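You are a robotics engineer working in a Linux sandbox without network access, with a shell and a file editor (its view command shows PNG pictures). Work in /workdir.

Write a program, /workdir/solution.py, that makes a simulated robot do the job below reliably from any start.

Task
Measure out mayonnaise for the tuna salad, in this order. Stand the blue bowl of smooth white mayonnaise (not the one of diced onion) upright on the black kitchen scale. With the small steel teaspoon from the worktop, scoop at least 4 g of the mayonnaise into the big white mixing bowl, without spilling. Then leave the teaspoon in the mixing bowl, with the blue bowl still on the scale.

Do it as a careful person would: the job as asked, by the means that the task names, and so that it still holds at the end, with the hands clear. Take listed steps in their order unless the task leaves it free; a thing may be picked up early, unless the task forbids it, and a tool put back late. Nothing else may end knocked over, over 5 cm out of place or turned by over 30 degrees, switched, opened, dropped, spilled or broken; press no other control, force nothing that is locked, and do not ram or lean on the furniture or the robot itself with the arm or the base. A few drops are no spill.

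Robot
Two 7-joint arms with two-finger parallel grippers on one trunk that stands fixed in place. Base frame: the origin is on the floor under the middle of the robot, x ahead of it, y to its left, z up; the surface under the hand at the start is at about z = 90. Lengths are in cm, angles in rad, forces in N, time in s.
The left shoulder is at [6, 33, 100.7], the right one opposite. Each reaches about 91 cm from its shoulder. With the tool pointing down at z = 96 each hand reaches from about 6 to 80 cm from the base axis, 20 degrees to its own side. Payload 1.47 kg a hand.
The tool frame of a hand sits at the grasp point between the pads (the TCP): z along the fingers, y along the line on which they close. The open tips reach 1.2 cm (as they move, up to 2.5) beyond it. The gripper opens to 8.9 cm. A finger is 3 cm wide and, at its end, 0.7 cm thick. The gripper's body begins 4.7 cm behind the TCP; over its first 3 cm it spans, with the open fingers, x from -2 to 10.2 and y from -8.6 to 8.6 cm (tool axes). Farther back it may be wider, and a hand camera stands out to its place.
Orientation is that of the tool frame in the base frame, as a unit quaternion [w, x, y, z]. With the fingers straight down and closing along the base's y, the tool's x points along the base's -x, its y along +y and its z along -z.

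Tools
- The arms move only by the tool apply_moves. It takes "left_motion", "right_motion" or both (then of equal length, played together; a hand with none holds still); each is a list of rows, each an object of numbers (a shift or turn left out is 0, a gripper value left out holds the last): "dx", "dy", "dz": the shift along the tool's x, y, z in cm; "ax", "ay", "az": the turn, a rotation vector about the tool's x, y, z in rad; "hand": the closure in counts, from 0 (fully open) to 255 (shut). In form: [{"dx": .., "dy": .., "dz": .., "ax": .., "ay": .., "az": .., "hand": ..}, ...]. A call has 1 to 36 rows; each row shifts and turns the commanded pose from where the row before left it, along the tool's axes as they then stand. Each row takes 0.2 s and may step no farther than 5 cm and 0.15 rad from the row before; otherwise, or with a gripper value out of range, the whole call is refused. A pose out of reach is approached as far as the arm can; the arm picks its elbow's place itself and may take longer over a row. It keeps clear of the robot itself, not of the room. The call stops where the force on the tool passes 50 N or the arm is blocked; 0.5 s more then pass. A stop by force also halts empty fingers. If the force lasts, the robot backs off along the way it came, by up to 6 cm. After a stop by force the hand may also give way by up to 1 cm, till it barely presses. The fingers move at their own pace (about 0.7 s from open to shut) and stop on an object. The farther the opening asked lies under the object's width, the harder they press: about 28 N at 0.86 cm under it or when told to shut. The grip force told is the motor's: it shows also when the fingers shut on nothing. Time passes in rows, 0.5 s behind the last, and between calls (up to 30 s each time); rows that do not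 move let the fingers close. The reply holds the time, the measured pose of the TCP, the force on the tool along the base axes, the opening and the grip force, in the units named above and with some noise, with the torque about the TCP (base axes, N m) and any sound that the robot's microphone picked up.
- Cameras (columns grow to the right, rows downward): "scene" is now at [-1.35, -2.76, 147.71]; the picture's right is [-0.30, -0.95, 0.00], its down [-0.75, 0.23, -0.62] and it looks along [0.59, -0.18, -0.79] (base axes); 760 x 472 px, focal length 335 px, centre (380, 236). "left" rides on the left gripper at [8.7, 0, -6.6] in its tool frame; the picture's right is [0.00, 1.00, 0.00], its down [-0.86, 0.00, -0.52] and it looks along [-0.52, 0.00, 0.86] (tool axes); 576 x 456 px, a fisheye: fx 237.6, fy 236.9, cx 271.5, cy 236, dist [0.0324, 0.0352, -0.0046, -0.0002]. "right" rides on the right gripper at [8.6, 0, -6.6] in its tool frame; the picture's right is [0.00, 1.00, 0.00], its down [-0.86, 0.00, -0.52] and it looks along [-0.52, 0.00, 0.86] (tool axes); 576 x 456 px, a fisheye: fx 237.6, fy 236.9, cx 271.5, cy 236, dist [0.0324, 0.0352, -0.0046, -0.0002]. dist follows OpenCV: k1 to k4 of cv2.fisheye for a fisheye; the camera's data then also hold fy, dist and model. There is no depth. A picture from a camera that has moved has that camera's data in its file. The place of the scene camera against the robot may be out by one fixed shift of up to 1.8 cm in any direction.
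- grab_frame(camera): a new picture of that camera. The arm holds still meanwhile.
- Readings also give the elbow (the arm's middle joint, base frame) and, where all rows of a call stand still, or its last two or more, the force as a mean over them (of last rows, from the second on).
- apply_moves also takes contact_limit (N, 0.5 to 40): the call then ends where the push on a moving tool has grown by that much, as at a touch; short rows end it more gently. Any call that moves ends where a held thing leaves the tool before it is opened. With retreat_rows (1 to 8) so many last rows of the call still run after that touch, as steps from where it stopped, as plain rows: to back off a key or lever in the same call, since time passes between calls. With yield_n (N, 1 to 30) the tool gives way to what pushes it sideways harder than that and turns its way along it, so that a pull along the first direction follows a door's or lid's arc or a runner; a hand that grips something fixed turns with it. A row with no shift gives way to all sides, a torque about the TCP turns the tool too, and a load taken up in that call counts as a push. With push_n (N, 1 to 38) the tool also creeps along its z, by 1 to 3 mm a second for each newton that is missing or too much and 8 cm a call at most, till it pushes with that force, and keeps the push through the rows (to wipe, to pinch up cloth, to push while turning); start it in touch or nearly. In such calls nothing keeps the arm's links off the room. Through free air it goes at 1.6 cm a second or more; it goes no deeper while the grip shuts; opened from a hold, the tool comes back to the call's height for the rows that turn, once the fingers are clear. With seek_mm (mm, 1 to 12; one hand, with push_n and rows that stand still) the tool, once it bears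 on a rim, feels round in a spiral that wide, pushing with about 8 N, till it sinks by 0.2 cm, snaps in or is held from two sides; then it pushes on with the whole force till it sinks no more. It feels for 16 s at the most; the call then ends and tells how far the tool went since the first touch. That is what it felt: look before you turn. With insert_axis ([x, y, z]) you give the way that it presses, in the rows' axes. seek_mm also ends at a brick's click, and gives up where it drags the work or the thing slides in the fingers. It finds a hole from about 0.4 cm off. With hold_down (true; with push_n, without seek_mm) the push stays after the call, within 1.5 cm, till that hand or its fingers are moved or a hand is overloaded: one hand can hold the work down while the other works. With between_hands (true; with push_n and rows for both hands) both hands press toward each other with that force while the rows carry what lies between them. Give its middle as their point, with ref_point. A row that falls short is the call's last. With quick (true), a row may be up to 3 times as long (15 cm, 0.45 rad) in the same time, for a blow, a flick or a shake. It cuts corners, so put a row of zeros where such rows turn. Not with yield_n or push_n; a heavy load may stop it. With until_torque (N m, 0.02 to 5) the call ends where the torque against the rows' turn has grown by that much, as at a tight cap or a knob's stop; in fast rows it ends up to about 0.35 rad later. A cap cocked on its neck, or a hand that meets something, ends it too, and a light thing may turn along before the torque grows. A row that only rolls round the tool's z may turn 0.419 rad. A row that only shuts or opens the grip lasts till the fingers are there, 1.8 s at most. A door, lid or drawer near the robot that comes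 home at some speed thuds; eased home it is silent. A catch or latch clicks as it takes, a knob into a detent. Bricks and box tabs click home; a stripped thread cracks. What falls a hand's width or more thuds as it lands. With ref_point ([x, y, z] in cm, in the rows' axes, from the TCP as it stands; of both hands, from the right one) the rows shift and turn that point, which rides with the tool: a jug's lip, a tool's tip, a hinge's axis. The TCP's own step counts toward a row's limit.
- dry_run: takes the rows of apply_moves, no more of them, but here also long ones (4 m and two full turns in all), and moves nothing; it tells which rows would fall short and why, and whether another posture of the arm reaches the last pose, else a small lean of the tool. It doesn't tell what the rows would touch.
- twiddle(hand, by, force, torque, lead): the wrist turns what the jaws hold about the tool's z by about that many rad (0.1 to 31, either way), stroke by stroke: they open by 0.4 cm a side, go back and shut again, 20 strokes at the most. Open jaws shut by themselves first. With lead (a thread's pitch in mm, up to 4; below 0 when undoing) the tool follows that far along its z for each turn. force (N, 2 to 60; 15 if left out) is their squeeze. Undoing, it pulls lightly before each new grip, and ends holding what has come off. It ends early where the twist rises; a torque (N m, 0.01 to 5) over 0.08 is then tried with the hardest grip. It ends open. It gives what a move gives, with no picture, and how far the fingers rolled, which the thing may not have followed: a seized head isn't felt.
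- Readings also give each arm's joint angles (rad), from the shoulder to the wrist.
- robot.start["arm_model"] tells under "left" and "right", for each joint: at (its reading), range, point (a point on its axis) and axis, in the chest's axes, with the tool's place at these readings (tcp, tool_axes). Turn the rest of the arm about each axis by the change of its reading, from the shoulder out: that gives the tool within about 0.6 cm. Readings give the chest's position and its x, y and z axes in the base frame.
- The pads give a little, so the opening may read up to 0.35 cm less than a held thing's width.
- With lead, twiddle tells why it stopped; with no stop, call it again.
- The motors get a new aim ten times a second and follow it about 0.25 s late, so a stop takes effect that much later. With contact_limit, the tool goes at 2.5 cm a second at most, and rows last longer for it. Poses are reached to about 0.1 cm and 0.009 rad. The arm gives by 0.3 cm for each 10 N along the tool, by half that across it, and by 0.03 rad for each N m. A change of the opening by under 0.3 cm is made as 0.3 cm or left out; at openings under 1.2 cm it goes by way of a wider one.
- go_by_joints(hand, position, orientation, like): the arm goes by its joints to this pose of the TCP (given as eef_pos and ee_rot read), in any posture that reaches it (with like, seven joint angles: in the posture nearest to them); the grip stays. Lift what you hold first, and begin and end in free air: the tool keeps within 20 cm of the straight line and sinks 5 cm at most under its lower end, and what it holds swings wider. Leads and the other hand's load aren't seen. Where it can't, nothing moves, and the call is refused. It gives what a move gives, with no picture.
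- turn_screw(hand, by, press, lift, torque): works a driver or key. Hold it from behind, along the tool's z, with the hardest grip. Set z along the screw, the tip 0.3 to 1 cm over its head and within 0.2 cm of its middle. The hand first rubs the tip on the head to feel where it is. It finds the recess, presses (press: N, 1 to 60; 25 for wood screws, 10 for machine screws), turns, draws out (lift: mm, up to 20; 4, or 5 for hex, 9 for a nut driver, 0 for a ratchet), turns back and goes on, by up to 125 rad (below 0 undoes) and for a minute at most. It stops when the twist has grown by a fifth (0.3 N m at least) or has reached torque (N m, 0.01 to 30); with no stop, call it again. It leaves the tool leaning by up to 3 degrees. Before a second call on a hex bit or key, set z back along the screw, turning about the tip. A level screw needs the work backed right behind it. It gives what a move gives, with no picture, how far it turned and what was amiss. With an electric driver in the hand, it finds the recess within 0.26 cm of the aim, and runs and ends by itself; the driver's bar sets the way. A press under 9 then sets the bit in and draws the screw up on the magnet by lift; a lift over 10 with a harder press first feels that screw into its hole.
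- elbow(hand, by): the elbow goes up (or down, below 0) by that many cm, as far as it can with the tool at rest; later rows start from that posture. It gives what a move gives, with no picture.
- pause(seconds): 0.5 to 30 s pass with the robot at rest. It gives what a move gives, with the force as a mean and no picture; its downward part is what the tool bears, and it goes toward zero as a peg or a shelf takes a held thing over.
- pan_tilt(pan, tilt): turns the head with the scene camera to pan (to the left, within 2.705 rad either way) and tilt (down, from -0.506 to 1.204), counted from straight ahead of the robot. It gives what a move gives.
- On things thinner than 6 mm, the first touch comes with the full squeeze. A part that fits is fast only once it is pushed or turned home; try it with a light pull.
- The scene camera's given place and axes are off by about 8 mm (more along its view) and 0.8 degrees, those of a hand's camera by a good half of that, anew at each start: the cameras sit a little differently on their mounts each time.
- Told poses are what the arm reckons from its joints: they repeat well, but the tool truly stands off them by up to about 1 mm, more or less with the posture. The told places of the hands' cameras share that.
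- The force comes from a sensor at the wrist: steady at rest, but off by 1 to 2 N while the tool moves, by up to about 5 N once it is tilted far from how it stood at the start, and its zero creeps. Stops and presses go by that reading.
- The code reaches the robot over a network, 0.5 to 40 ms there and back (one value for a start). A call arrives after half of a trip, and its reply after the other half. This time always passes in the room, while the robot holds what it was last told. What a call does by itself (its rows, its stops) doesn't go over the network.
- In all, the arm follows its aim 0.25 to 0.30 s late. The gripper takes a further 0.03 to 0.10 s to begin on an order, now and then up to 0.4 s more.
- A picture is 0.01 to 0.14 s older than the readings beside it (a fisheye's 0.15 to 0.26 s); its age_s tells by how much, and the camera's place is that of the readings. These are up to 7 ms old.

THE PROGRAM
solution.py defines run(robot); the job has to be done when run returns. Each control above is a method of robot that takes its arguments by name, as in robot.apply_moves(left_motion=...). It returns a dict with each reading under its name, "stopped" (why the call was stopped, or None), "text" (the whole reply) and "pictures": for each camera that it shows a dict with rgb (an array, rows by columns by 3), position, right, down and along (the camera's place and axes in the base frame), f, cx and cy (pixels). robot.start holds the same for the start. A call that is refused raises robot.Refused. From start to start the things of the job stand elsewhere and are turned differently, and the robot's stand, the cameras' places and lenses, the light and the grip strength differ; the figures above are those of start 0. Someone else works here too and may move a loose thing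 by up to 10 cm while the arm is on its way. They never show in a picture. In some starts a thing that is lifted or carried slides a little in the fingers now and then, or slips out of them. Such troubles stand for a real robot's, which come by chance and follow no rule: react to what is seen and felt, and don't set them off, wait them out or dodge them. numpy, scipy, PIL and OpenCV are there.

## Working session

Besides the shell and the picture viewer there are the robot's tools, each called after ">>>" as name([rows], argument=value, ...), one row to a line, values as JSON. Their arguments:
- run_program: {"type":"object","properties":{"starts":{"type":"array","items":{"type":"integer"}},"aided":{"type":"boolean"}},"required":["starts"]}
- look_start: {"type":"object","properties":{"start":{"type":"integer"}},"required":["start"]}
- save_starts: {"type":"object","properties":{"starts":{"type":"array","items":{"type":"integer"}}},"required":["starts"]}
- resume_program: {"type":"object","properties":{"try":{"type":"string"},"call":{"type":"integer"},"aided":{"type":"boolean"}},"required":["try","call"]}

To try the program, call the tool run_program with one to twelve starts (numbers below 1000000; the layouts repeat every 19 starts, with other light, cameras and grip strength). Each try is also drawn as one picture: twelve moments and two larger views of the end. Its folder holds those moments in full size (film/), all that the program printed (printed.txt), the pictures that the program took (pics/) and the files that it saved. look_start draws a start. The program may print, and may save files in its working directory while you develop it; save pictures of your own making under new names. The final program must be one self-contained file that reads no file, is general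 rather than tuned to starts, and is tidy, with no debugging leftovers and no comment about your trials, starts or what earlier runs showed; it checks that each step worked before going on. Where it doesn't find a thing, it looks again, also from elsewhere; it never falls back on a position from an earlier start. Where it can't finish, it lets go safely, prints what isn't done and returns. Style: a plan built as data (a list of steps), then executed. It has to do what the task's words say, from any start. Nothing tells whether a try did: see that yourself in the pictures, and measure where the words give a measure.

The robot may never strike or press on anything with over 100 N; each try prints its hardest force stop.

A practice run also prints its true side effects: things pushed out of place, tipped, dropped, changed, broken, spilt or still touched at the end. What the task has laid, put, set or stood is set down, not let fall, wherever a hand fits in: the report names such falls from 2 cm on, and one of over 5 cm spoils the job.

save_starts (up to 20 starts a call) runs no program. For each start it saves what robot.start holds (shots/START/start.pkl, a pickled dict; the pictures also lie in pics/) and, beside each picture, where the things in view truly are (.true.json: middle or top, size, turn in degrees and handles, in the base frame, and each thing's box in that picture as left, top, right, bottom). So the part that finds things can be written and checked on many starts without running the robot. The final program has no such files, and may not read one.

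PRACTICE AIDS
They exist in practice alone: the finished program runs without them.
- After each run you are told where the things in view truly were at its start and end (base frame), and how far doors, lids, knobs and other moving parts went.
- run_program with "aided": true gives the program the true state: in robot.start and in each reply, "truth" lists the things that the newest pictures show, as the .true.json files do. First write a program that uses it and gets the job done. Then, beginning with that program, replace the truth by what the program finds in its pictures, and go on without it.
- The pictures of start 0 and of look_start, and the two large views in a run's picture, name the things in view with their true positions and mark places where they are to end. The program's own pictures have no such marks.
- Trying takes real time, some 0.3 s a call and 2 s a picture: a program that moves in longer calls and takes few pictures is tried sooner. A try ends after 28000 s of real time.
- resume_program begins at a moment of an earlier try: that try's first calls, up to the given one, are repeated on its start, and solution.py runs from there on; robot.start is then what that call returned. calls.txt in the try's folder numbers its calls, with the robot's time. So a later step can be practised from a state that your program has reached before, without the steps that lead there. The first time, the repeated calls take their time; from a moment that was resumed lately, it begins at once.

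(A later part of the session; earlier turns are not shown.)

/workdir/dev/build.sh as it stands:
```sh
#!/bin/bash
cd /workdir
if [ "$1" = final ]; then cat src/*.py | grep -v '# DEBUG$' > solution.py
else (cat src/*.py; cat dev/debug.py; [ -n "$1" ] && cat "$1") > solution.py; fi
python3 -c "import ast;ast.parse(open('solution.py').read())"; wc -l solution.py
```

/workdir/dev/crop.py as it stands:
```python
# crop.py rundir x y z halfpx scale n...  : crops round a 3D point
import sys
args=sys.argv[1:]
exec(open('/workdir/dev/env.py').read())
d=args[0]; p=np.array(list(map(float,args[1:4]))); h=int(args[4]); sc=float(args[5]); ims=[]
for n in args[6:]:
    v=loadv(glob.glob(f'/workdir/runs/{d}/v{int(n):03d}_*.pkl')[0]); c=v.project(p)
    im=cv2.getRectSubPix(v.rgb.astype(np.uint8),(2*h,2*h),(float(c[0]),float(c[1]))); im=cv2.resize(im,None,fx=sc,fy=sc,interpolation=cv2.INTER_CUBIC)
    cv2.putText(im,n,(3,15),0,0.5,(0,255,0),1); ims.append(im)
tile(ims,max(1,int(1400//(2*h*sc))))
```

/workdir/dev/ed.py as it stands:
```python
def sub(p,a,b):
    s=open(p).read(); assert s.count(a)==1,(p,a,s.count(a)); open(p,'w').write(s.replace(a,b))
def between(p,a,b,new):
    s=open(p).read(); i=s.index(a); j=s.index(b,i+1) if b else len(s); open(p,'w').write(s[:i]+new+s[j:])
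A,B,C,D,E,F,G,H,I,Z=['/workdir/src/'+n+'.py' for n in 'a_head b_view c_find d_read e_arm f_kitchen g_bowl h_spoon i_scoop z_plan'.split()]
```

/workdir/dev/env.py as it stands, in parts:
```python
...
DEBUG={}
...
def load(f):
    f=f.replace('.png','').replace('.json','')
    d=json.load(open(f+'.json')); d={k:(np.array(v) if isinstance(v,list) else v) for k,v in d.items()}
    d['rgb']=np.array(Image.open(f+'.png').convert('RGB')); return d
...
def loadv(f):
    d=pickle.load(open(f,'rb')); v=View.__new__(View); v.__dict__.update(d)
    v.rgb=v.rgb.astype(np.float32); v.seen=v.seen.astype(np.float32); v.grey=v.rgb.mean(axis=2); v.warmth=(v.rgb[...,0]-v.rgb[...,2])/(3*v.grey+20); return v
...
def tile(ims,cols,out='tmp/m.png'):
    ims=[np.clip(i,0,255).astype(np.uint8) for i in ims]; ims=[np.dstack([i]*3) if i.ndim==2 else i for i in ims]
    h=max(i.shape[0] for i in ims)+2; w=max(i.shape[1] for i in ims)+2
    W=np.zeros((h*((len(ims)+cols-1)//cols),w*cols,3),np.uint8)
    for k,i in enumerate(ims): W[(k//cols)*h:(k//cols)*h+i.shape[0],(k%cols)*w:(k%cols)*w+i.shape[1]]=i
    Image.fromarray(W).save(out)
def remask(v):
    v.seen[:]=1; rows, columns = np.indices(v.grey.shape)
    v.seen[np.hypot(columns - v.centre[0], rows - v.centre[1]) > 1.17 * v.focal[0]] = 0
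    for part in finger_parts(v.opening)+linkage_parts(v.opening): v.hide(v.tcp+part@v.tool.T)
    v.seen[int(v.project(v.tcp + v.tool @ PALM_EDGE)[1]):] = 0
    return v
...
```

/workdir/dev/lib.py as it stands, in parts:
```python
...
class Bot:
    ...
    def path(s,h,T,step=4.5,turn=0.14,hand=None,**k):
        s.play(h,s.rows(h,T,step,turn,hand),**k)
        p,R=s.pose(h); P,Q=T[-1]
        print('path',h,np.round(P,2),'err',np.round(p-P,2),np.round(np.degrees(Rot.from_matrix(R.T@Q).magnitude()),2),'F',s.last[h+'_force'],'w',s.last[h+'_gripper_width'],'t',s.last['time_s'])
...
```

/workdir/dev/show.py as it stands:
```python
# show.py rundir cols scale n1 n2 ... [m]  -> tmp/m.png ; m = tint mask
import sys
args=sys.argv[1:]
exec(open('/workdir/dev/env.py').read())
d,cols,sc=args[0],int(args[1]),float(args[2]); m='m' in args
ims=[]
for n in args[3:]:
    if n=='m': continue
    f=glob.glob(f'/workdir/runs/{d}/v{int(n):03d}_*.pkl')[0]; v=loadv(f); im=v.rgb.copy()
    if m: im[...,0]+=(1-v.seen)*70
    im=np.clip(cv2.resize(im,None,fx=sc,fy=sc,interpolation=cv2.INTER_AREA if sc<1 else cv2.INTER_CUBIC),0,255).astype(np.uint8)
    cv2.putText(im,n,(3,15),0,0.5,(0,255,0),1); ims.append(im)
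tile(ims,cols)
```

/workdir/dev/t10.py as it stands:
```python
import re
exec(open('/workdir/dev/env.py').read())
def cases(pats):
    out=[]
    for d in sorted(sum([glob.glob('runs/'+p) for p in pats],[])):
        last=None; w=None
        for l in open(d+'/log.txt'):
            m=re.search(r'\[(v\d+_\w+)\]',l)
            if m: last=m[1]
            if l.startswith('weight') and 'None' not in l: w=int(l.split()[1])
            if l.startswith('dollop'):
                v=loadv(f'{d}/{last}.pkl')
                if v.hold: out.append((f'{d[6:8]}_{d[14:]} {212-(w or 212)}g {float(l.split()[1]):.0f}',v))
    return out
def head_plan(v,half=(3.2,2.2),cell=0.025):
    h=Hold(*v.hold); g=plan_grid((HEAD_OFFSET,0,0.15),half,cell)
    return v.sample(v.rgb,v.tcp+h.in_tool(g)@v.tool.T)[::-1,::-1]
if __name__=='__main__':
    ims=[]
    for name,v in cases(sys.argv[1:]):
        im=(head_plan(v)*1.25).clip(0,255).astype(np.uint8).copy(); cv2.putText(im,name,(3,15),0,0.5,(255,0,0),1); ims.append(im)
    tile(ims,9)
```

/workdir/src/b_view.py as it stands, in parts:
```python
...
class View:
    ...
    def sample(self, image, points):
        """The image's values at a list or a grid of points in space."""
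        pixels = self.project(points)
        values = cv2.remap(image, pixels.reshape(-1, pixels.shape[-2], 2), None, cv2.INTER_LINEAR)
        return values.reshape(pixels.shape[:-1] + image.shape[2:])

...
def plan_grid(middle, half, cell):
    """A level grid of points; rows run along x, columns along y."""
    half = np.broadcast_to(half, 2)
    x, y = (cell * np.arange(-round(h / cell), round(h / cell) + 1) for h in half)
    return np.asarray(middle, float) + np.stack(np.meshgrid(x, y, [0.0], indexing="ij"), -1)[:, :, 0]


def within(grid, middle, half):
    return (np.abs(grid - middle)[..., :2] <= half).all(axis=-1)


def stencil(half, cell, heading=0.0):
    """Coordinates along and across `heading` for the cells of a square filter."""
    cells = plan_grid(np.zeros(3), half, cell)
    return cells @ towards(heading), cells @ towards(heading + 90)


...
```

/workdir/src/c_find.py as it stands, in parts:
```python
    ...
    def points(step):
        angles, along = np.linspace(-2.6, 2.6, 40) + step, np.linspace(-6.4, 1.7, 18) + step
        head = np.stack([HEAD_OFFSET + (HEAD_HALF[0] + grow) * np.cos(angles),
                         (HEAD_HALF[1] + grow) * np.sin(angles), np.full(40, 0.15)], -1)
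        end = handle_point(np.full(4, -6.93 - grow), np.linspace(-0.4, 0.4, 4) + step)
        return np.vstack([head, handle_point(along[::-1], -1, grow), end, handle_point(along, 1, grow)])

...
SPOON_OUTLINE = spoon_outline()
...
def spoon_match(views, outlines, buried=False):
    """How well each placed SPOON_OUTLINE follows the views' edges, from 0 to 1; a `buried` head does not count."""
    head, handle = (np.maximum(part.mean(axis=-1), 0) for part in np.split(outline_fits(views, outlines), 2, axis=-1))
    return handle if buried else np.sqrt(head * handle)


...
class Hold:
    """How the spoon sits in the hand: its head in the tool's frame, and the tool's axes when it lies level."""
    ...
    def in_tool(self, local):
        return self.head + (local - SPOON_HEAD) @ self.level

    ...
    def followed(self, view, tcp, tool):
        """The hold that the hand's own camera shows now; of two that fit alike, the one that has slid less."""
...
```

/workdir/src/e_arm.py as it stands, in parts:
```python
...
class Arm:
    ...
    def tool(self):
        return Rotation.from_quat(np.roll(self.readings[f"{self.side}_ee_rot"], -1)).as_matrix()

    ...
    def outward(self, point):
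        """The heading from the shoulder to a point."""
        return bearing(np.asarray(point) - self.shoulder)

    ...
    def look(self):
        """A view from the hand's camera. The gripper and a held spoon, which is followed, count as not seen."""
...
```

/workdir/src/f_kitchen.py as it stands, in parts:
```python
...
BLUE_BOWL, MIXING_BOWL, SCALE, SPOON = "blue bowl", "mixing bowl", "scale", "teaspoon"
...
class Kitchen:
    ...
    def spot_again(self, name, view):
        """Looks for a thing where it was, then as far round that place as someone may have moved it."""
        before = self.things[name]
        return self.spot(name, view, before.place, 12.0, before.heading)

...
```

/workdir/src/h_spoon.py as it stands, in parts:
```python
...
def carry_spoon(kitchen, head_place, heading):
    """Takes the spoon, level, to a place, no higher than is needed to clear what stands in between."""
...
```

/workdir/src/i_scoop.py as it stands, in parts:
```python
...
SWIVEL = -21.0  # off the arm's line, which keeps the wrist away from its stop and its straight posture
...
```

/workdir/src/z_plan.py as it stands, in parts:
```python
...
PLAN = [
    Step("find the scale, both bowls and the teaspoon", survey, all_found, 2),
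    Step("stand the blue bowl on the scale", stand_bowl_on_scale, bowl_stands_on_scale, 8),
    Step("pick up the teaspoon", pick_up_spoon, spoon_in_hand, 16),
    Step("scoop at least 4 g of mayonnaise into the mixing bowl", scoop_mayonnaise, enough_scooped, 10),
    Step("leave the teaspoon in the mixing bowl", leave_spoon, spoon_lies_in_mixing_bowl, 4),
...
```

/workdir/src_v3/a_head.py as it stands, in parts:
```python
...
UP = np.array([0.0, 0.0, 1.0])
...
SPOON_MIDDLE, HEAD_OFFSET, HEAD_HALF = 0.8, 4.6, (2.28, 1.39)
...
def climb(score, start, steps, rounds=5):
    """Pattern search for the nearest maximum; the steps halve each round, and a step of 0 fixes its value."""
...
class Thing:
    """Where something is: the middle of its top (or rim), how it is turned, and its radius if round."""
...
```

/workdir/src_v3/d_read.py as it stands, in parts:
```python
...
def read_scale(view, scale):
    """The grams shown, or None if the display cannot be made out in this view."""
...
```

View /workdir/tmp/m.png

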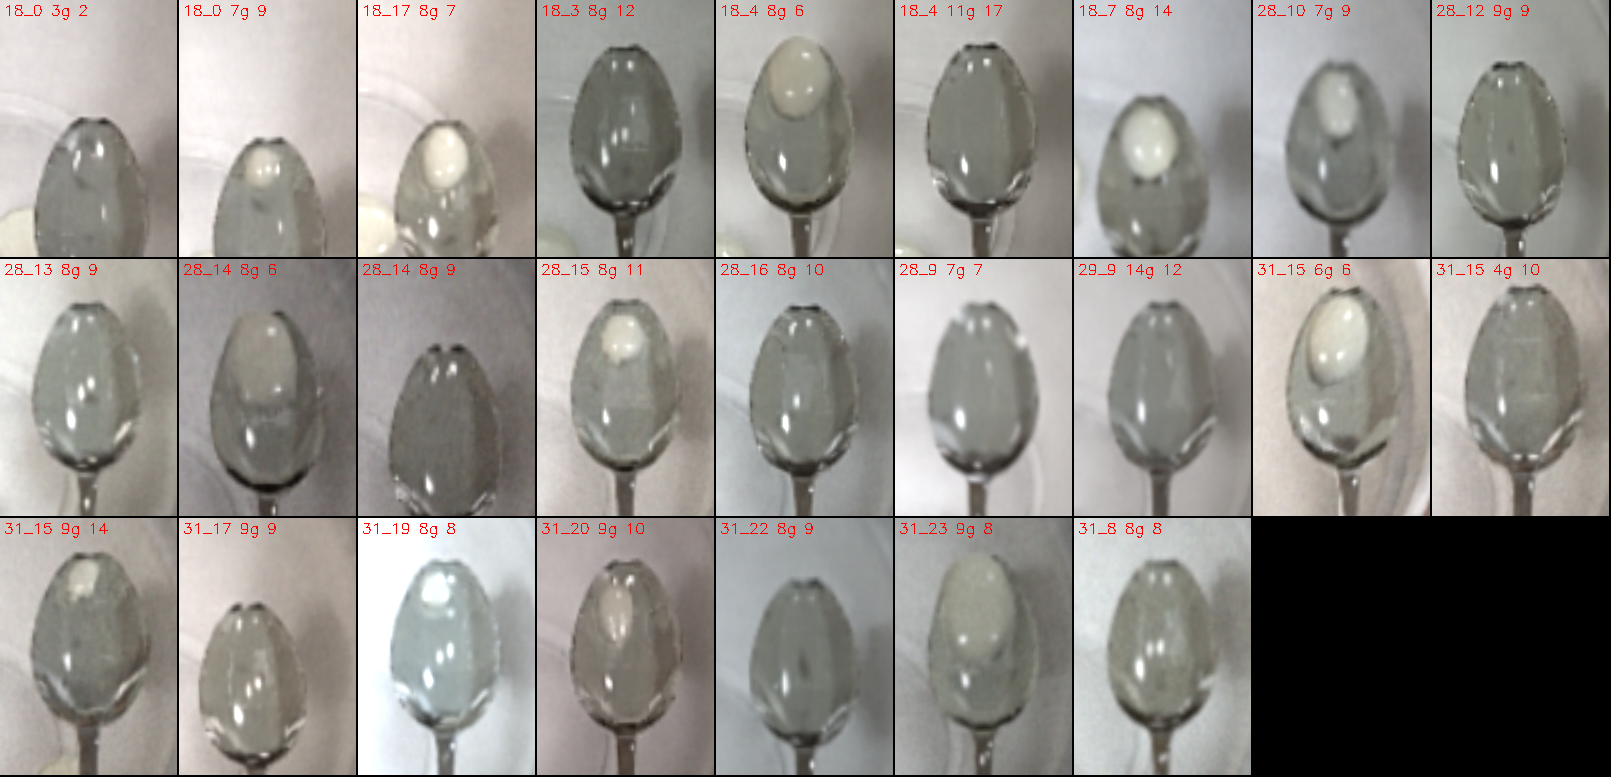

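```bash
cd /workdir && cat > tmp/e.py <<'E'
exec(open('dev/ed.py').read())
s=open(C).read().rstrip('\n')
s+='''

    def lump_area(self, view, tcp, tool):
        """How many square cm of the spoon's head are heaped with something lighter than its smeared steel."""
        cell = 0.05
        grid = plan_grid((HEAD_OFFSET, 0, 0.15), HEAD_HALF, cell)
        on_head = np.linalg.norm((grid[..., :2] - (HEAD_OFFSET, 0)) / HEAD_HALF, axis=-1) < 0.9
        cream = cv2.GaussianBlur(view.sample(view.rgb, tcp + self.in_tool(grid) @ tool.T), (0, 0), 1) @ (1, 0, -0.4)
        steel = np.median(cream[on_head & (np.abs(grid[..., 0] - HEAD_OFFSET + 1) < 0.4)])
        disc = np.hypot(*stencil(0.35, cell)) < 0.36
        DEBUG.update(lump=ndimage.binary_opening(on_head & (cream > 1.13 * steel), disc))  # DEBUG
        return ndimage.binary_opening(on_head & (cream > 1.13 * steel), disc).sum() * cell ** 2


'''
open(C,'w').write(s)
E
python3 tmp/e.py; cat > tmp/a.py <<'E'
__name__='x'; exec(open('dev/t10.py').read())
def log(*a): pass
ims=[]
for name,v in cases(sys.argv[1:]):
    h=Hold(*v.hold).followed(remask(v),v.tcp,v.tool); v.hold=(h.head,h.level)
    a=h.lump_area(v,v.tcp,v.tool); m=cv2.resize(DEBUG['lump'][::-1,::-1].astype(np.uint8),None,fx=2,fy=2,interpolation=0)
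    im=(head_plan(v)*1.25).clip(0,255).astype(np.uint8).copy(); cv2.putText(im,name+f' L{a:.1f}',(3,15),0,0.5,(255,0,0),1)
    cs,_=cv2.findContours(m,0,2); cv2.drawContours(im,cs,-1,(0,0,255),1,offset=((im.shape[1]-m.shape[1])//2,(im.shape[0]-m.shape[0])//2))
    ims.append(im)
tile(ims,9)
E
cp tmp/a.py dev/t11.py; python3 dev/t11.py '018*' '028*' '029*' '030*' '031*'
```

```text
(no output)
```

View /workdir/tmp/m.png

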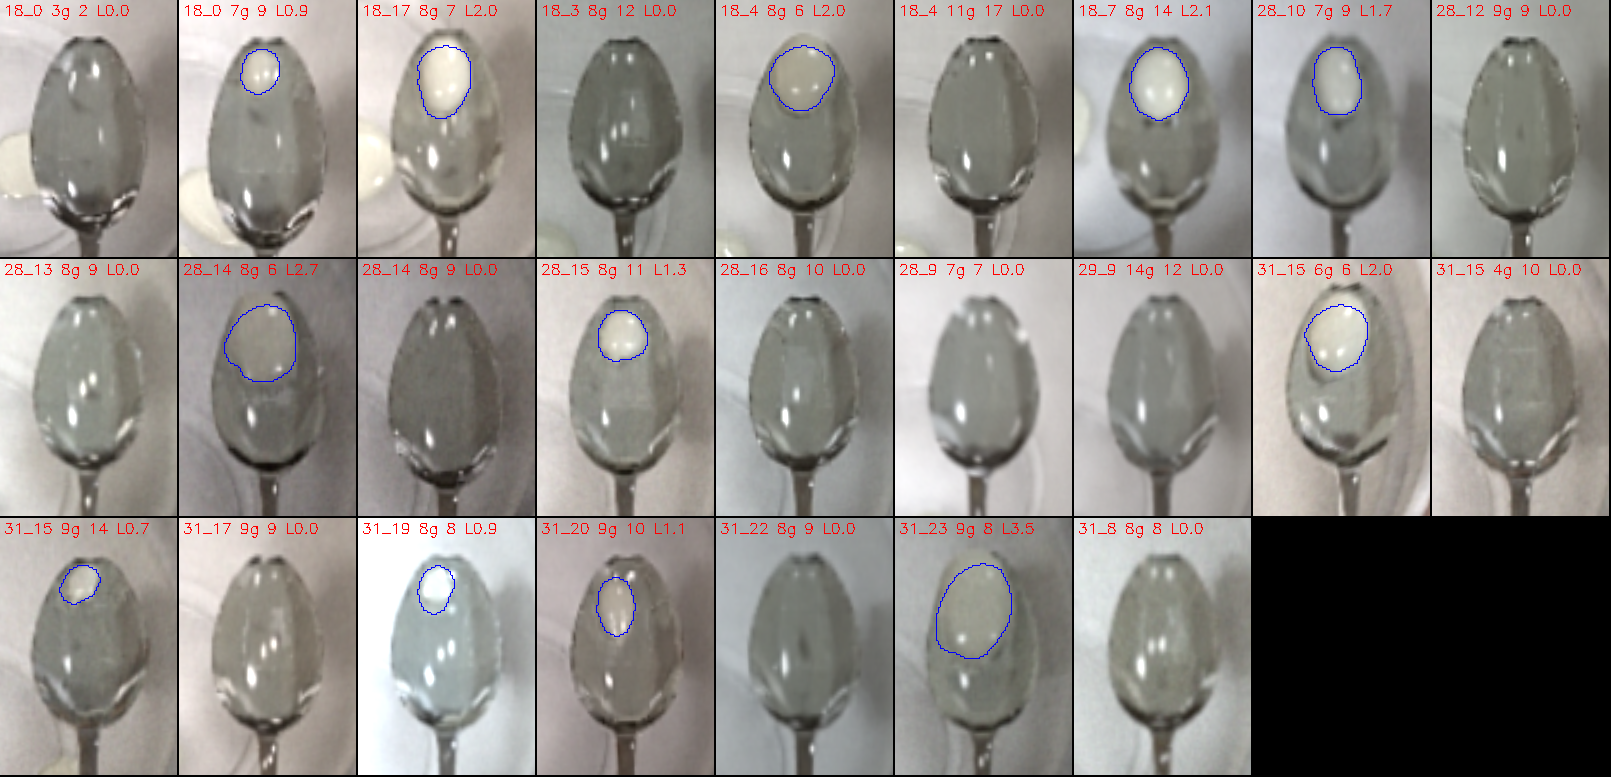

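```bash
cd /workdir; cat dev/debug.py; cat > dev/x5.py <<'E'


def residue(kitchen, tag):
    arm = kitchen.spoon_arm
    bowl = kitchen.things[BLUE_BOWL]
    heading = arm.outward(bowl.place) + SWIVEL
    g = None
    for swivel in (-25, -45, 0):
        try:
            carry_spoon(kitchen, bowl.place + 1.3 * UP, heading + swivel)
        except Trouble:
            if not arm.held: raise
            continue
        v = arm.look()
        sc = kitchen.spot_again(SCALE, v)
        g = sc and read_scale(v, sc)
        if g: break
    print(tag, 'bowl+spoon load', g, 'bowl alone', kitchen.weights[-1])


_look = look_at_dollop
def look_at_dollop(kitchen, view):
    _look(kitchen, view)
    arm = kitchen.spoon_arm
    if arm.held:
        lump = arm.hold.lump_area(view, *arm.pose)
        residue(kitchen, f'lump {lump:.1f} dollop {kitchen.dollop:.1f}')
        kitchen.n = getattr(kitchen, 'n', 0) + 1
        kitchen.shakes_left = []


_fill = fill_spoon
def fill_spoon(kitchen):
    _fill(kitchen)
    if not getattr(kitchen, 'n', 0): residue(kitchen, 'full')


PLAN[3].check = lambda kitchen: getattr(kitchen, 'n', 0) >= 3
E
dev/build.sh dev/x5.py
```

```text
DEBUG={}
def dbg():
    s=' '.join(f'{k}={float(v):.3f}' for k,v in DEBUG.items() if np.ndim(v)==0); DEBUG.clear(); return s
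def log(*a):
    f=lambda v: np.round(v,2).tolist() if isinstance(v,(np.ndarray,float,np.floating)) else (f'<{np.round(v.place,2).tolist()} h{v.heading:.1f} p{v.pitch:.0f}>' if isinstance(v,Thing) else v)
    open('log.txt','a').write(' '.join(str(f(v)) for v in a)+'\n')
def keep(view,name,n=[0]):
    n[0]+=1
    import pickle
    pickle.dump({k:(v.astype(np.uint8) if k in('rgb','seen') else v) for k,v in view.__dict__.items() if k not in('grey','warmth','edges')},open(f'v{n[0]:03d}_{name}.pkl','wb'))
    log(f'  [v{n[0]:03d}_{name}]')
1653 solution.py
```

>>> run_program(starts=[18,23,14,10], aided=true)

```text
start 18: the program ran to its end; ended at 650 s after 470 calls; force stops 0; side effects: none; picture: runs/032_start18/film.png
truly, at the start (base frame, cm): mayonnaise bowl middle [69.4, -3.5, 92.3], turned -90.0 degrees; kitchen scale pan top [45.8, 6.0, 91.8], turned -90.0 degrees; teaspoon middle [36.8, 25.0, 90.7], turned -138.0 degrees; mixing bowl middle [46.0, -18.0, 95.0], turned -90.0 degrees; kitchen scale tare button middle [35.4, 0.5, 91.9], slid to -0.0 (shut 0.0, open 0.2); kitchen scale middle [44.0, 6.0, 90.9], turned -90.0 degrees
truly, at the end (base frame, cm): mayonnaise bowl middle [45.3, 6.2, 94.1], turned -90.0 degrees; kitchen scale pan top [45.8, 6.0, 91.8], turned -90.0 degrees; teaspoon middle [44.9, -17.2, 92.5], turned -53.0 degrees; mixing bowl middle [46.0, -18.0, 95.0], turned -90.0 degrees
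truly, parts that move: kitchen scale tare button slides from 0 (shut) to 2 (open) mm: -0 at the start, -0 to -0 on the way, -0 at the end
While trying to pick up the teaspoon: the teaspoon is no longer where it was.
While trying to scoop at least 4 g of mayonnaise into the mixing bowl: the teaspoon slipped out of the fingers.
While trying to scoop at least 4 g of mayonnaise into the mixing bowl: the teaspoon has to be picked up again.
While trying to pick up the teaspoon: the teaspoon slipped out of the fingers.
While trying to scoop at least 4 g of mayonnaise into the mixing bowl: the teaspoon slipped out of the fingers.
While trying to scoop at least 4 g of mayonnaise into the mixing bowl: the teaspoon has to be picked up again.
While trying to scoop at least 4 g of mayonnaise into the mixing bowl: the teaspoon slipped out of the fingers.
While trying to scoop at least 4 g of mayonnaise into the mixing bowl: the teaspoon has to be picked up again.
While trying to pick up the teaspoon: the teaspoon slipped out of the fingers.
full bowl+spoon load 209 bowl alone 209
lump 1.7 dollop 0.0 bowl+spoon load 209 bowl alone 209
lump 3.0 dollop 0.0 bowl+spoon load 212 bowl alone 212
lump 1.8 dollop 0.0 bowl+spoon load 212 bowl alone 212
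Done: 0 g by the scale, covering 0 square cm of the mixing bowl.

start 23: the program ran to its end; ended at 337 s after 203 calls; force stops 0; side effects: none; picture: runs/032_start23/film.png
truly, at the start (base frame, cm): mayonnaise bowl middle [74.4, -3.5, 92.3], turned -90.0 degrees; kitchen scale pan top [50.8, 6.0, 91.8], turned -90.0 degrees; teaspoon middle [55.4, 23.8, 90.7], turned -138.0 degrees; mixing bowl middle [45.1, -25.9, 95.0], turned -1.0 degrees; kitchen scale tare button middle [40.4, 0.5, 91.9], slid to -0.0 (shut 0.0, open 0.2); kitchen scale middle [49.0, 6.0, 90.9], turned -90.0 degrees
truly, at the end (base frame, cm): mayonnaise bowl middle [50.6, 6.4, 94.1], turned -90.0 degrees; kitchen scale pan top [50.8, 6.0, 91.8], turned -90.0 degrees; teaspoon middle [44.3, -24.8, 92.9], turned -61.0 degrees; mixing bowl middle [45.1, -25.9, 95.0], turned -1.0 degrees
truly, parts that move: kitchen scale tare button slides from 0 (shut) to 2 (open) mm: -0 at the start, -0 to -0 on the way, -0 at the end
full bowl+spoon load 206 bowl alone 206
lump 2.7 dollop 0.0 bowl+spoon load 206 bowl alone 206
lump 0.8 dollop 7.6 bowl+spoon load 204 bowl alone 204
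lump 3.2 dollop 6.9 bowl+spoon load 200 bowl alone 200
Done: 12 g by the scale, covering 7 square cm of the mixing bowl.

start 14: the program ran to its end; ended at 552 s after 385 calls; force stops 0; side effects: none; picture: runs/032_start14/film.png
truly, at the start (base frame, cm): mayonnaise bowl middle [74.4, -3.5, 92.3], turned -90.0 degrees; kitchen scale pan top [50.8, 6.0, 91.8], turned -90.0 degrees; teaspoon middle [47.7, 21.5, 90.7], turned -37.0 degrees; mixing bowl middle [45.5, -26.4, 95.0], turned 105.0 degrees; kitchen scale tare button middle [40.4, 0.5, 91.9], slid to -0.0 (shut 0.0, open 0.2); kitchen scale middle [49.0, 6.0, 90.9], turned -90.0 degrees; gherkin piece middle [67.9, 9.1, 92.9], turned -108.0 degrees; anchovy fillet middle [66.5, 0.9, 91.2], turned -91.0 degrees; gherkin bowl middle [68.5, 9.3, 92.0], turned -90.0 degrees; anchovy fillet middle [67.4, 2.6, 91.4], turned -90.0 degrees; gherkin piece middle [69.5, 8.1, 92.6], turned -119.0 degrees; anchovy dish middle [67.9, 1.5, 91.1], turned -90.0 degrees; anchovy fillet middle [67.9, 0.9, 91.2], turned -93.0 degrees; anchovy fillet middle [68.3, 1.8, 91.3], turned -88.0 degrees; anchovy fillet middle [68.4, 2.8, 91.1], turned -90.0 degrees; anchovy fillet middle [68.4, 0.6, 91.4], turned -90.0 degrees
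truly, at the end (base frame, cm): mayonnaise bowl middle [50.4, 6.0, 94.1], turned -90.0 degrees; kitchen scale pan top [50.8, 6.0, 91.8], turned -90.0 degrees; teaspoon middle [44.1, -24.8, 93.2], turned -57.0 degrees; mixing bowl middle [45.5, -26.4, 95.0], turned 105.0 degrees
truly, parts that move: kitchen scale tare button slides from 0 (shut) to 2 (open) mm: -0 at the start, -0 to -0 on the way, -0 at the end
full bowl+spoon load 203 bowl alone 203
lump 0.0 dollop 9.0 bowl+spoon load 203 bowl alone 203
lump 0.0 dollop 12.9 bowl+spoon load 197 bowl alone 197
While trying to scoop at least 4 g of mayonnaise into the mixing bowl: the teaspoon slipped out of the fingers.
While trying to scoop at least 4 g of mayonnaise into the mixing bowl: the teaspoon has to be picked up again.
While trying to pick up the teaspoon: the fingers missed the teaspoon.
While trying to pick up the teaspoon: the teaspoon slipped out of the fingers.
While trying to pick up the teaspoon: the fingers missed the teaspoon.
While trying to pick up the teaspoon: the fingers missed the teaspoon.
While trying to pick up the teaspoon: the fingers missed the teaspoon.
While trying to pick up the teaspoon: the fingers missed the teaspoon.
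lump 0.0 dollop 18.3 bowl+spoon load 191 bowl alone 191
Done: 21 g by the scale, covering 18 square cm of the mixing bowl.

start 10: the program ran to its end; ended at 266 s after 162 calls; force stops 0; side effects: none; picture: runs/032_start10/film.png
truly, at the start (base frame, cm): mayonnaise bowl middle [69.4, -8.5, 92.3], turned -90.0 degrees; kitchen scale pan top [45.8, 1.0, 91.8], turned -90.0 degrees; teaspoon middle [45.0, 19.8, 90.7], turned -91.0 degrees; mixing bowl middle [46.0, -23.0, 95.0], turned -90.0 degrees; kitchen scale middle [44.0, 1.0, 90.9], turned -90.0 degrees; kitchen scale tare button middle [35.4, -4.5, 91.9], slid to -0.0 (shut 0.0, open 0.2); gherkin piece middle [62.9, 4.1, 92.9], turned -108.0 degrees; gherkin bowl middle [63.5, 4.3, 92.0], turned -90.0 degrees; gherkin piece middle [64.5, 3.1, 92.6], turned -119.0 degrees; anchovy fillet middle [62.4, -2.4, 91.4], turned -90.0 degrees; anchovy fillet middle [61.5, -4.0, 91.2], turned -91.0 degrees; chilli sauce dish middle [69.2, 4.4, 95.7], turned -90.0 degrees; anchovy fillet middle [63.4, -2.1, 91.1], turned -90.0 degrees; anchovy dish middle [62.9, -3.5, 91.1], turned -90.0 degrees; anchovy fillet middle [63.3, -3.1, 91.3], turned -88.0 degrees; anchovy fillet middle [62.9, -4.1, 91.2], turned -93.0 degrees
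truly, at the end (base frame, cm): mayonnaise bowl middle [45.8, 1.0, 94.1], turned -89.0 degrees; kitchen scale pan top [45.8, 1.0, 91.8], turned -90.0 degrees; teaspoon middle [44.3, -21.7, 93.2], turned -55.0 degrees; mixing bowl middle [46.0, -23.0, 95.0], turned -90.0 degrees
truly, parts that move: kitchen scale tare button slides from 0 (shut) to 2 (open) mm: -0 at the start, -0 to -0 on the way, -0 at the end
full bowl+spoon load 205 bowl alone 205
lump 1.5 dollop 8.8 bowl+spoon load 205 bowl alone 205
lump 3.0 dollop 9.9 bowl+spoon load 199 bowl alone 199
lump 0.0 dollop 17.8 bowl+spoon load 197 bowl alone 197
Done: 15 g by the scale, covering 18 square cm of the mixing bowl.
```

```bash
cd /workdir; dev/sum.sh 032 | grep -E 'start1[48]'; grep -E '^weight|\[v|dollop|shake|TROUBLE|find spoon|turn spoon' runs/032_start18/log.txt | cut -c1-16 | tr '\n' ' ' | sed 's/ best[^ ]*//g; s/  */ /g; s/_left//g; s/_right/r/g; s/[][]//g'
```

```text
start14 touch w212 sp.52/.06 rf.60r0 rf.58r-5 h45 h44 w212 h42 wNone h42 w203 h42 h42 S6 h52 D8.96 h52 h51 w203 h49 wNone h53 w197 h53 S6 h53 D12.86 h50 h51 w197 D12.8 !teaspoon slipped out of the fingers! !teaspoon has to be picked up again! w217 sp.47/.20 rf.51r2 rf.49r7 !fingers missed the teaspoon! sp.66/.26 rf.76r7 rf.71r5 !teaspoon slipped out of the fingers! sp.64/.19 rf.61r5 rf.58r7 !fingers missed the teaspoon! sp.62/.20 rf.63r5 rf.56r7 !fingers missed the teaspoon! sp.65/.05 rf.64r7 rf.59r10 !fingers missed the teaspoon! sp.62/.18 rf.61r5 rf.59r7 !fingers missed the teaspoon! sp.64/.00 rf.69r12 TURN rf.72r10 rf.58r7 sp.54/.03 rf.61r-10 TURN rf.67r-12 rf.65r-17 sp.57/.08 rf.63r0 rf.65r5 h44 h45 w198 h47 wNone h51 w191 h52 S6 h53 D18.32 h54 h54 h60 sp.36/.13 wNone
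start18 touch w212 sp.37/.09 TURN rf.62r-5 touch rf.68r5 sp.60/.03 rf.09rNone !teaspoon is no longer where it was! sp.56/.04 rf.62r-10 TURN rf.66r-12 rf.66r-17 touch sp.59/.04 rf.67r-12 TURN rf.72r-17 rf.67r-17 sp.60/.03 rf.70r-2 rf.63r0 h46 D0.0 !teaspoon slipped out of the fingers! !teaspoon has to be picked up again! w212 sp.51/.02 rf.53r12 TURN rf.64r17 rf.67r17 sp.58/.05 rf.70r0 rf.65r0 !teaspoon slipped out of the fingers! sp.57/.02 rf.67r0 rf.64r-2 h45 D0.0 !teaspoon slipped out of the fingers! !teaspoon has to be picked up again! w212 sp.56/.10 rf.49r-7 rf.48r10 h48 D0.0 !teaspoon slipped out of the fingers! !teaspoon has to be picked up again! w212 sp.53/.15 rf.49r0 rf.48r-5 !teaspoon slipped out of the fingers! sp.52/.10 rf.48r-17 TURN rf.46r-15 rf.43r-10 sp.56/.20 rf.46r5 rf.48r7 h50 h49 w212 h52 w212 h47 w209 h48 h48 S6 h57 D0.0 h53 h59 w209 h54 w209 h58 w212 h59 S6 h58 D0.0 h56 h56 w212 h55 w212 h55 wNone h56 w212 h56 S6 h57 D0.0 h57 h57 h61 sp.45/.06 wNone
 v001r v002r v003r v004r v005r v006r v007r v008r v009r weight 212 v010 v011 v012 find spoon <36. turn spoon Pinch v013 v014 v015 v016 v017 find spoon <50. v018 TROUBLE the teas v019 v020 v021 find spoon <46. v022 turn spoon Pinch v023 v024 v025 v026 v027 find spoon <50. v028 turn spoon Pinch v029 v030 v031 v032 v033 find spoon <50. v034 v035 v036 v037r dollop 0.0 TROUBLE the teas TROUBLE the teas v038r weight 212 v039 v040 v041 find spoon <50. v042 turn spoon Pinch v043 v044 v045 v046 v047 find spoon <50. v048 v049 TROUBLE the teas v050 v051 v052 find spoon <50. v053 v054 v055 v056r dollop 0.0 TROUBLE the teas TROUBLE the teas v057r weight 212 v058 v059 v060 find spoon <46. v061 v062 v063 v064r dollop 0.0 TROUBLE the teas TROUBLE the teas v065r weight 212 v066 v067 v068 find spoon <45. v069 v070 TROUBLE the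 teas v071 v072 v073 find spoon <45. v074 turn spoon Pinch v075 v076 v077 v078 v079 find spoon <49. v080 v081 v082 v083 weight 212 v084 weight 212 v085 weight 209 v086 v087 shake 6.0 v088 dollop 0.0 v089 v090 weight 209 v091 weight 209 v092 weight 212 v093 shake 6.0 v094 dollop 0.0 v095 v096 weight 212 v097 weight 212 v098 weight None v099 weight 212 v100 shake 6.0 v101 dollop 0.0 v102 v103 v104 v105r v106r v107r find spoon <44. v108 weight None 
```

```bash
cd /workdir && cat > dev/tr.py <<'E'
# tr.py RUN : true spoon pose at each stored view where it changed
exec(open('/workdir/dev/env.py').read())
last=None
for f in sorted(glob.glob(f'runs/{sys.argv[1]}/v*.pkl')):
    d=pickle.load(open(f,'rb'))
    t=[o for o in d['truth'] or [] if o['name']=='teaspoon']
    if t and not d['hold']:
        s=(t[0]['centre'],t[0]['yaw'],t[0]['tilt'],t[0]['foot_top_z'])
        if s!=last: print(os.path.basename(f)[:6],*s)
        last=s
E
python3 dev/tr.py 032_start18; echo; python3 dev/tr.py 032_start14
```

```text
v001_r [36.8, 25.0, 90.7] -138.0 0 [90.0, 91.4]
v015_l [51.0, 25.7, 90.7] -34.0 0 [90.0, 91.4]
v018_l [46.7, 20.1, 90.7] -32.0 13 [89.7, 91.8]
v025_l [51.1, 26.1, 90.7] -27.0 13 [89.7, 91.8]
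v031_l [51.1, 26.3, 90.7] -32.0 0 [90.0, 91.4]
v037_r [50.4, 26.2, 90.7] -33.0 18 [89.6, 91.9]
v045_l [50.6, 26.2, 90.7] -34.0 0 [90.0, 91.4]
v050_l [50.3, 26.5, 90.7] -34.0 0 [90.0, 91.4]
v056_r [46.6, 23.1, 90.8] -54.0 176 [89.7, 91.9]
v064_r [45.5, 23.9, 90.8] -44.0 176 [89.7, 91.9]
v071_l [45.4, 24.1, 90.8] -43.0 176 [89.7, 91.9]
v077_l [50.3, 26.2, 90.8] -37.0 176 [89.7, 91.9]
v105_r [44.9, -17.2, 92.5] -53.0 171 [90.7, 94.3]

v001_r [47.7, 21.5, 90.7] -37.0 0 [90.0, 91.4]
v030_r [44.4, 14.4, 91.8] -93.0 11 [89.7, 93.8]
v042_l [44.5, 14.2, 91.8] -96.0 16 [89.6, 94.0]
v068_l [50.8, 26.0, 90.7] -35.0 13 [89.7, 91.8]
v074_l [50.9, 26.0, 90.7] -34.0 5 [89.9, 91.5]
v088_r [44.1, -24.8, 93.2] -57.0 20 [90.3, 96.1]
```

```bash
cd /workdir; grep 'find spoon' runs/032_start18/log.txt | cut -c1-110; cat > dev/t12.py <<'E'
import sys,re
args=sys.argv[1:]
exec(open('/workdir/dev/env.py').read())
from multiprocessing import Pool
cases=[]
for d in sorted(sum([glob.glob('runs/'+a) for a in args],[])):
    vs=[];n=0
    for l in open(d+'/log.txt'):
        m=re.search(r'\[(v\d+_\w+)\]',l)
        if m: vs.append(m[1])
        if l.startswith('find spoon'): cases.append((d,vs[-3:]))
def one(c):
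    cv2.setNumThreads(1)
    d,ns=c; V=[loadv(f'{d}/{n}.pkl') for n in ns]
    t=[o for v in V for o in v.truth or [] if o['name']=='teaspoon']
    if not t or t[0]['centre'][2]>91 or not within(np.array(t[0]['centre']),V[0].position,9): return None
    t=t[0]; R=[]
    for roll,pitch in ((0,0),(180,PITCH)):
        best=(0,)
        for yaw in (t['yaw'],t['yaw']+180):
          for dx,dy in product((-.3,.3),repeat=2):
            p,m=climb(lambda p: spoon_match(V,Thing(p[:3],*p[3:]).points(SPOON_OUTLINE)),[t['centre'][0]+dx,t['centre'][1]+dy,90.8-.15*(roll>0),yaw,pitch,roll],[.16,.16,.2,1.5,0,8],3)
            if m>best[0]: best=(m,p)
        R.append(best)
    return f'{d[6:8]}_{d[14:]}{ns[0][:4]} t{t["tilt"]} {R[1][0]/R[0][0]:.2f}'+(f' (z{R[1][1][2]:.1f} r{R[1][1][5]:.0f}|z{R[0][1][2]:.1f})' if t['tilt']>90 else ''),R[1][0]/R[0][0]
PITCH=-2
print('; '.join(o[0] for o in sorted(filter(None,Pool(2).map(one,cases)),key=lambda o:-o[1])))
E
python3 dev/t12.py '032*' '028*' '031_start1[579]' '031_start2*'
```

```text
find spoon <[36.78, 25.3, 90.8] h-136.8 p0> like=0.378 next=0.094 rank=1.000 pitch=2.008 z=90.440
find spoon <[50.83, 25.77, 90.8] h-33.9 p0> like=0.602 next=0.032 rank=0.000 pitch=2.129 z=90.454
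find spoon <[46.58, 20.24, 90.8] h-31.4 p0> like=0.565 next=0.049 rank=0.000 pitch=0.791 z=90.587
find spoon <[50.88, 26.2, 90.8] h-26.4 p0> like=0.594 next=0.048 rank=0.000 pitch=2.124 z=90.529
find spoon <[50.96, 26.3, 90.8] h-31.9 p0> like=0.605 next=0.037 rank=0.000 pitch=2.367 z=90.335
find spoon <[50.17, 26.33, 90.8] h-33.7 p0> like=0.519 next=0.027 rank=0.000 pitch=0.763 z=90.289
find spoon <[50.37, 26.2, 90.8] h-33.8 p0> like=0.583 next=0.055 rank=0.000 pitch=1.744 z=90.485
find spoon <[50.12, 26.56, 90.8] h-33.8 p0> like=0.572 next=0.026 rank=0.000 pitch=2.371 z=90.560
find spoon <[46.17, 23.51, 90.8] h-54.7 p0> like=0.569 next=0.106 rank=0.000 pitch=-9.966 z=90.648
find spoon <[45.12, 24.26, 90.8] h-44.8 p0> like=0.537 next=0.152 rank=0.000 pitch=-10.104 z=90.884
find spoon <[45.05, 24.47, 90.8] h-43.9 p0> like=0.524 next=0.109 rank=0.000 pitch=-3.884 z=89.960
find spoon <[49.86, 26.37, 90.8] h-37.1 p0> like=0.567 next=0.204 rank=0.000 pitch=-3.613 z=89.989
find spoon <[44.86, -17.09, 92.32] h-52.7 p-13> like=0.450 next=0.064 rank=0.000 pitch=-12.870 z=92.323
32_18v058 t176 1.13 (z90.4 r172|z89.6); 32_18v071 t176 1.10 (z90.4 r172|z89.8); 32_18v066 t176 1.10 (z90.4 r170|z89.8); 32_18v077 t176 1.07 (z90.5 r168|z90.0); 31_22v018 t13 0.97; 31_22v010 t0 0.96; 31_22v023 t5 0.95; 31_22v030 t13 0.95; 32_18v015 t0 0.94; 31_17v010 t0 0.93; 31_19v010 t0 0.93; 28_15v033 t0 0.93; 28_15v037 t0 0.93; 32_18v019 t13 0.93; 32_18v045 t0 0.93; 31_22v036 t0 0.92; 28_16v010 t0 0.92; 31_15v010 t0 0.92; 32_18v025 t13 0.92; 32_18v050 t0 0.92; 28_13v015 t0 0.92; 28_15v010 t0 0.91; 28_15v042 t0 0.91; 28_15v029 t13 0.91; 31_19v015 t5 0.91; 31_23v018 t0 0.91; 28_16v016 t0 0.91; 32_18v031 t0 0.90; 32_23v018 t0 0.90; 28_18v023 t2 0.90; 28_18v028 t13 0.90; 28_9v041 t13 0.90; 28_18v019 t18 0.90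; 32_18v010 t0 0.90; 31_20v010 t0 0.90; 28_9v031 t13 0.89; 31_15v015 t18 0.89; 32_14v074 t5 0.89; 31_23v001 t0 0.89; 28_15v021 t13 0.89; 28_14v010 t0 0.89; 28_13v010 t0 0.88; 28_9v036 t13 0.88; 32_18v039 t18 0.88; 28_18v010 t0 0.88; 28_12v017 t0 0.87; 32_14v068 t13 0.87; 28_9v018 t5 0.87; 32_14v010 t0 0.87; 28_12v022 t0 0.87; 28_15v025 t13 0.87; 32_23v013 t0 0.87; 32_10v010 t0 0.86; 28_9v010 t0 0.86; 28_18v015 t18 0.86; 32_23v001 t0 0.86; 28_15v017 t13 0.86; 28_10v010 t0 0.86; 31_23v013 t0 0.86; 28_18v044 t13 0.85; 28_9v026 t13 0.85; 28_18v036 t13 0.85; 28_18v032 t13 0.84; 28_18v048 t13 0.83; 28_9v022 t13 0.83; 28_9v014 t13 0.83; 28_18v040 t13 0.83
```

```bash
cd /workdir && python3 dev/crop.py 032_start18 50.4 26.2 90.8 130 1.4 47 48 49 79 80 81 | tail -1
```

```text
(no output)
```

View /workdir/tmp/m.png

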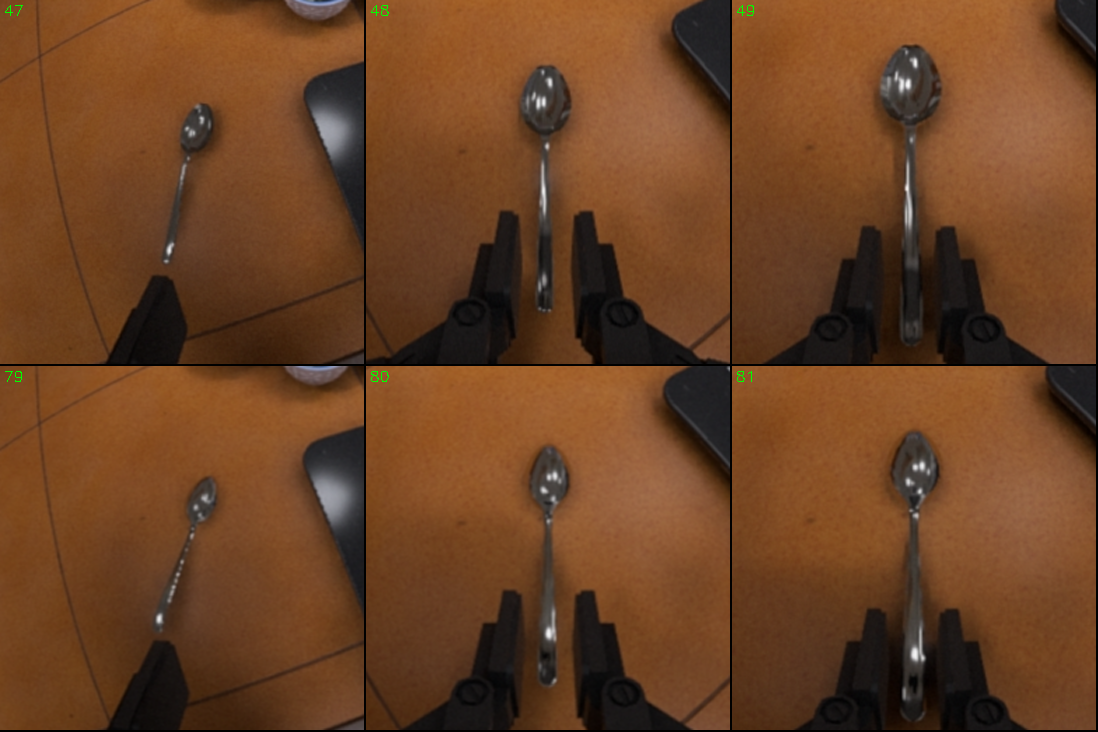

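```bash
cd /workdir; n=$(grep -n 'v042_left' runs/032_start14/log.txt | cut -d: -f1); sed -n "$((n+4)),$((n+24))p" runs/032_start14/log.txt | sed 's/ q \[.*el \[[^]]*\]//' | cut -c1-170; grep -E '^(pinch|find spoon)' runs/032_start14/log.txt | cut -c1-120 | sed -n 3,18p; python3 dev/show.py 032_start14 4 0.7 42 44 45 46
```

```text
265.7 left apply_moves [32.53, 11.46, 105.51] F [1.7, 0.4, -0.2] w 8.88  
266.7 left pause [32.55, 11.47, 105.54] F [1.6, 0.3, -0.2] w 8.88  
  [v044_left]
find spoon <[44.36, 14.29, 92.6] h-95.4 p0> buried=0.000 like=0.645 next=0.192 rank=0.000 pitch=9.675 z=91.777
272.2 left apply_moves [32.55, 11.48, 105.54] F [1.6, 0.3, -0.2] w 1.96  
274.8 left apply_moves [44.73, 19.02, 97.73] F [0.0, 0.8, -1.6] w 1.96  
275.8 left pause [44.75, 19.01, 97.8] F [-0.2, 0.5, -1.4] w 1.96  
  [v045_left]
refit <[44.56, 14.21, 92.6] h-97.3 p0> 5.0 match=0.619
pinch Pinch(along=-4.0, lean=np.float64(45.0), flip=0.0) 1.1
278.0 left apply_moves [45.26, 18.88, 94.26] F [0.0, 0.4, -1.2] w 1.96  
279.0 left pause [45.28, 18.89, 94.3] F [-0.1, 0.4, -1.3] w 1.96  
  [v046_left]
refit <[44.56, 14.13, 92.6] h-97.3 p0> 7.5 match=0.585
280.3 left apply_moves [45.27, 18.89, 94.3] F [-0.1, 0.3, -1.2] w 0.0  
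281.4 left apply_moves [45.27, 18.89, 94.3] F [-0.1, 0.4, -1.2] w 2.69  
TROUBLE the fingers missed the teaspoon
283.0 left apply_moves [45.17, 18.87, 104.94] F [0.1, 0.5, -1.3] w 2.69  
284.4 left apply_moves [45.28, 18.87, 104.99] F [-0.3, 0.1, -1.3] w 8.88  
287.0 left apply_moves [39.76, 16.57, 105.54] F [1.7, 0.6, 0.3] w 8.88  
288.0 left pause [39.78, 16.56, 105.55] F [1.8, 0.4, 0.3] w 8.88  
find spoon <[44.09, 14.49, 92.81] h-89.2 p-1> buried=0.008 like=0.470 next=0.209 rank=0.000 pitch=-0.732 z=92.808
pinch Pinch(along=-4.0, lean=np.float64(44.26771099022013), flip=0.0) 1.1
find spoon <[44.39, 14.43, 91.78] h-93.3 p10> buried=0.000 like=0.668 next=0.262 rank=0.000 pitch=10.287 z=91.779
pinch Pinch(along=-4.0, lean=55.0, flip=0.0) 0.92
find spoon <[44.36, 14.29, 92.6] h-95.4 p0> buried=0.000 like=0.645 next=0.192 rank=0.000 pitch=9.675 z=91.777
pinch Pinch(along=-4.0, lean=np.float64(45.0), flip=0.0) 1.1
find spoon <[44.38, 14.35, 92.6] h-95.3 p0> buried=0.000 like=0.627 next=0.209 rank=0.000 pitch=10.656 z=91.772
pinch Pinch(along=-4.0, lean=np.float64(45.0), flip=0.0) 1.1
find spoon <[44.37, 14.3, 92.6] h-95.4 p0> buried=0.261 like=0.657 next=0.055 rank=0.000 pitch=9.694 z=91.776
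pinch Pinch(along=-4.0, lean=np.float64(45.0), flip=0.0) 1.1
find spoon <[44.35, 14.35, 92.6] h-95.4 p0> buried=0.016 like=0.626 next=0.182 rank=0.000 pitch=9.401 z=91.847
pinch Pinch(along=-4.0, lean=np.float64(45.0), flip=0.0) 1.1
find spoon <[44.49, 14.35, 91.81] h-97.0 p10> buried=0.000 like=0.646 next=0.006 rank=0.000 pitch=10.476 z=91.812
pinch Pinch(along=-1.5, lean=np.float64(30.47581459402965), flip=0) 0.52
find spoon <[50.79, 25.93, 90.8] h-34.6 p0> like=0.543 next=0.032 rank=0.000 pitch=0.917 z=90.703
pinch Pinch(along=-1.5, lean=np.float64(0.0), flip=0) 0.67
```

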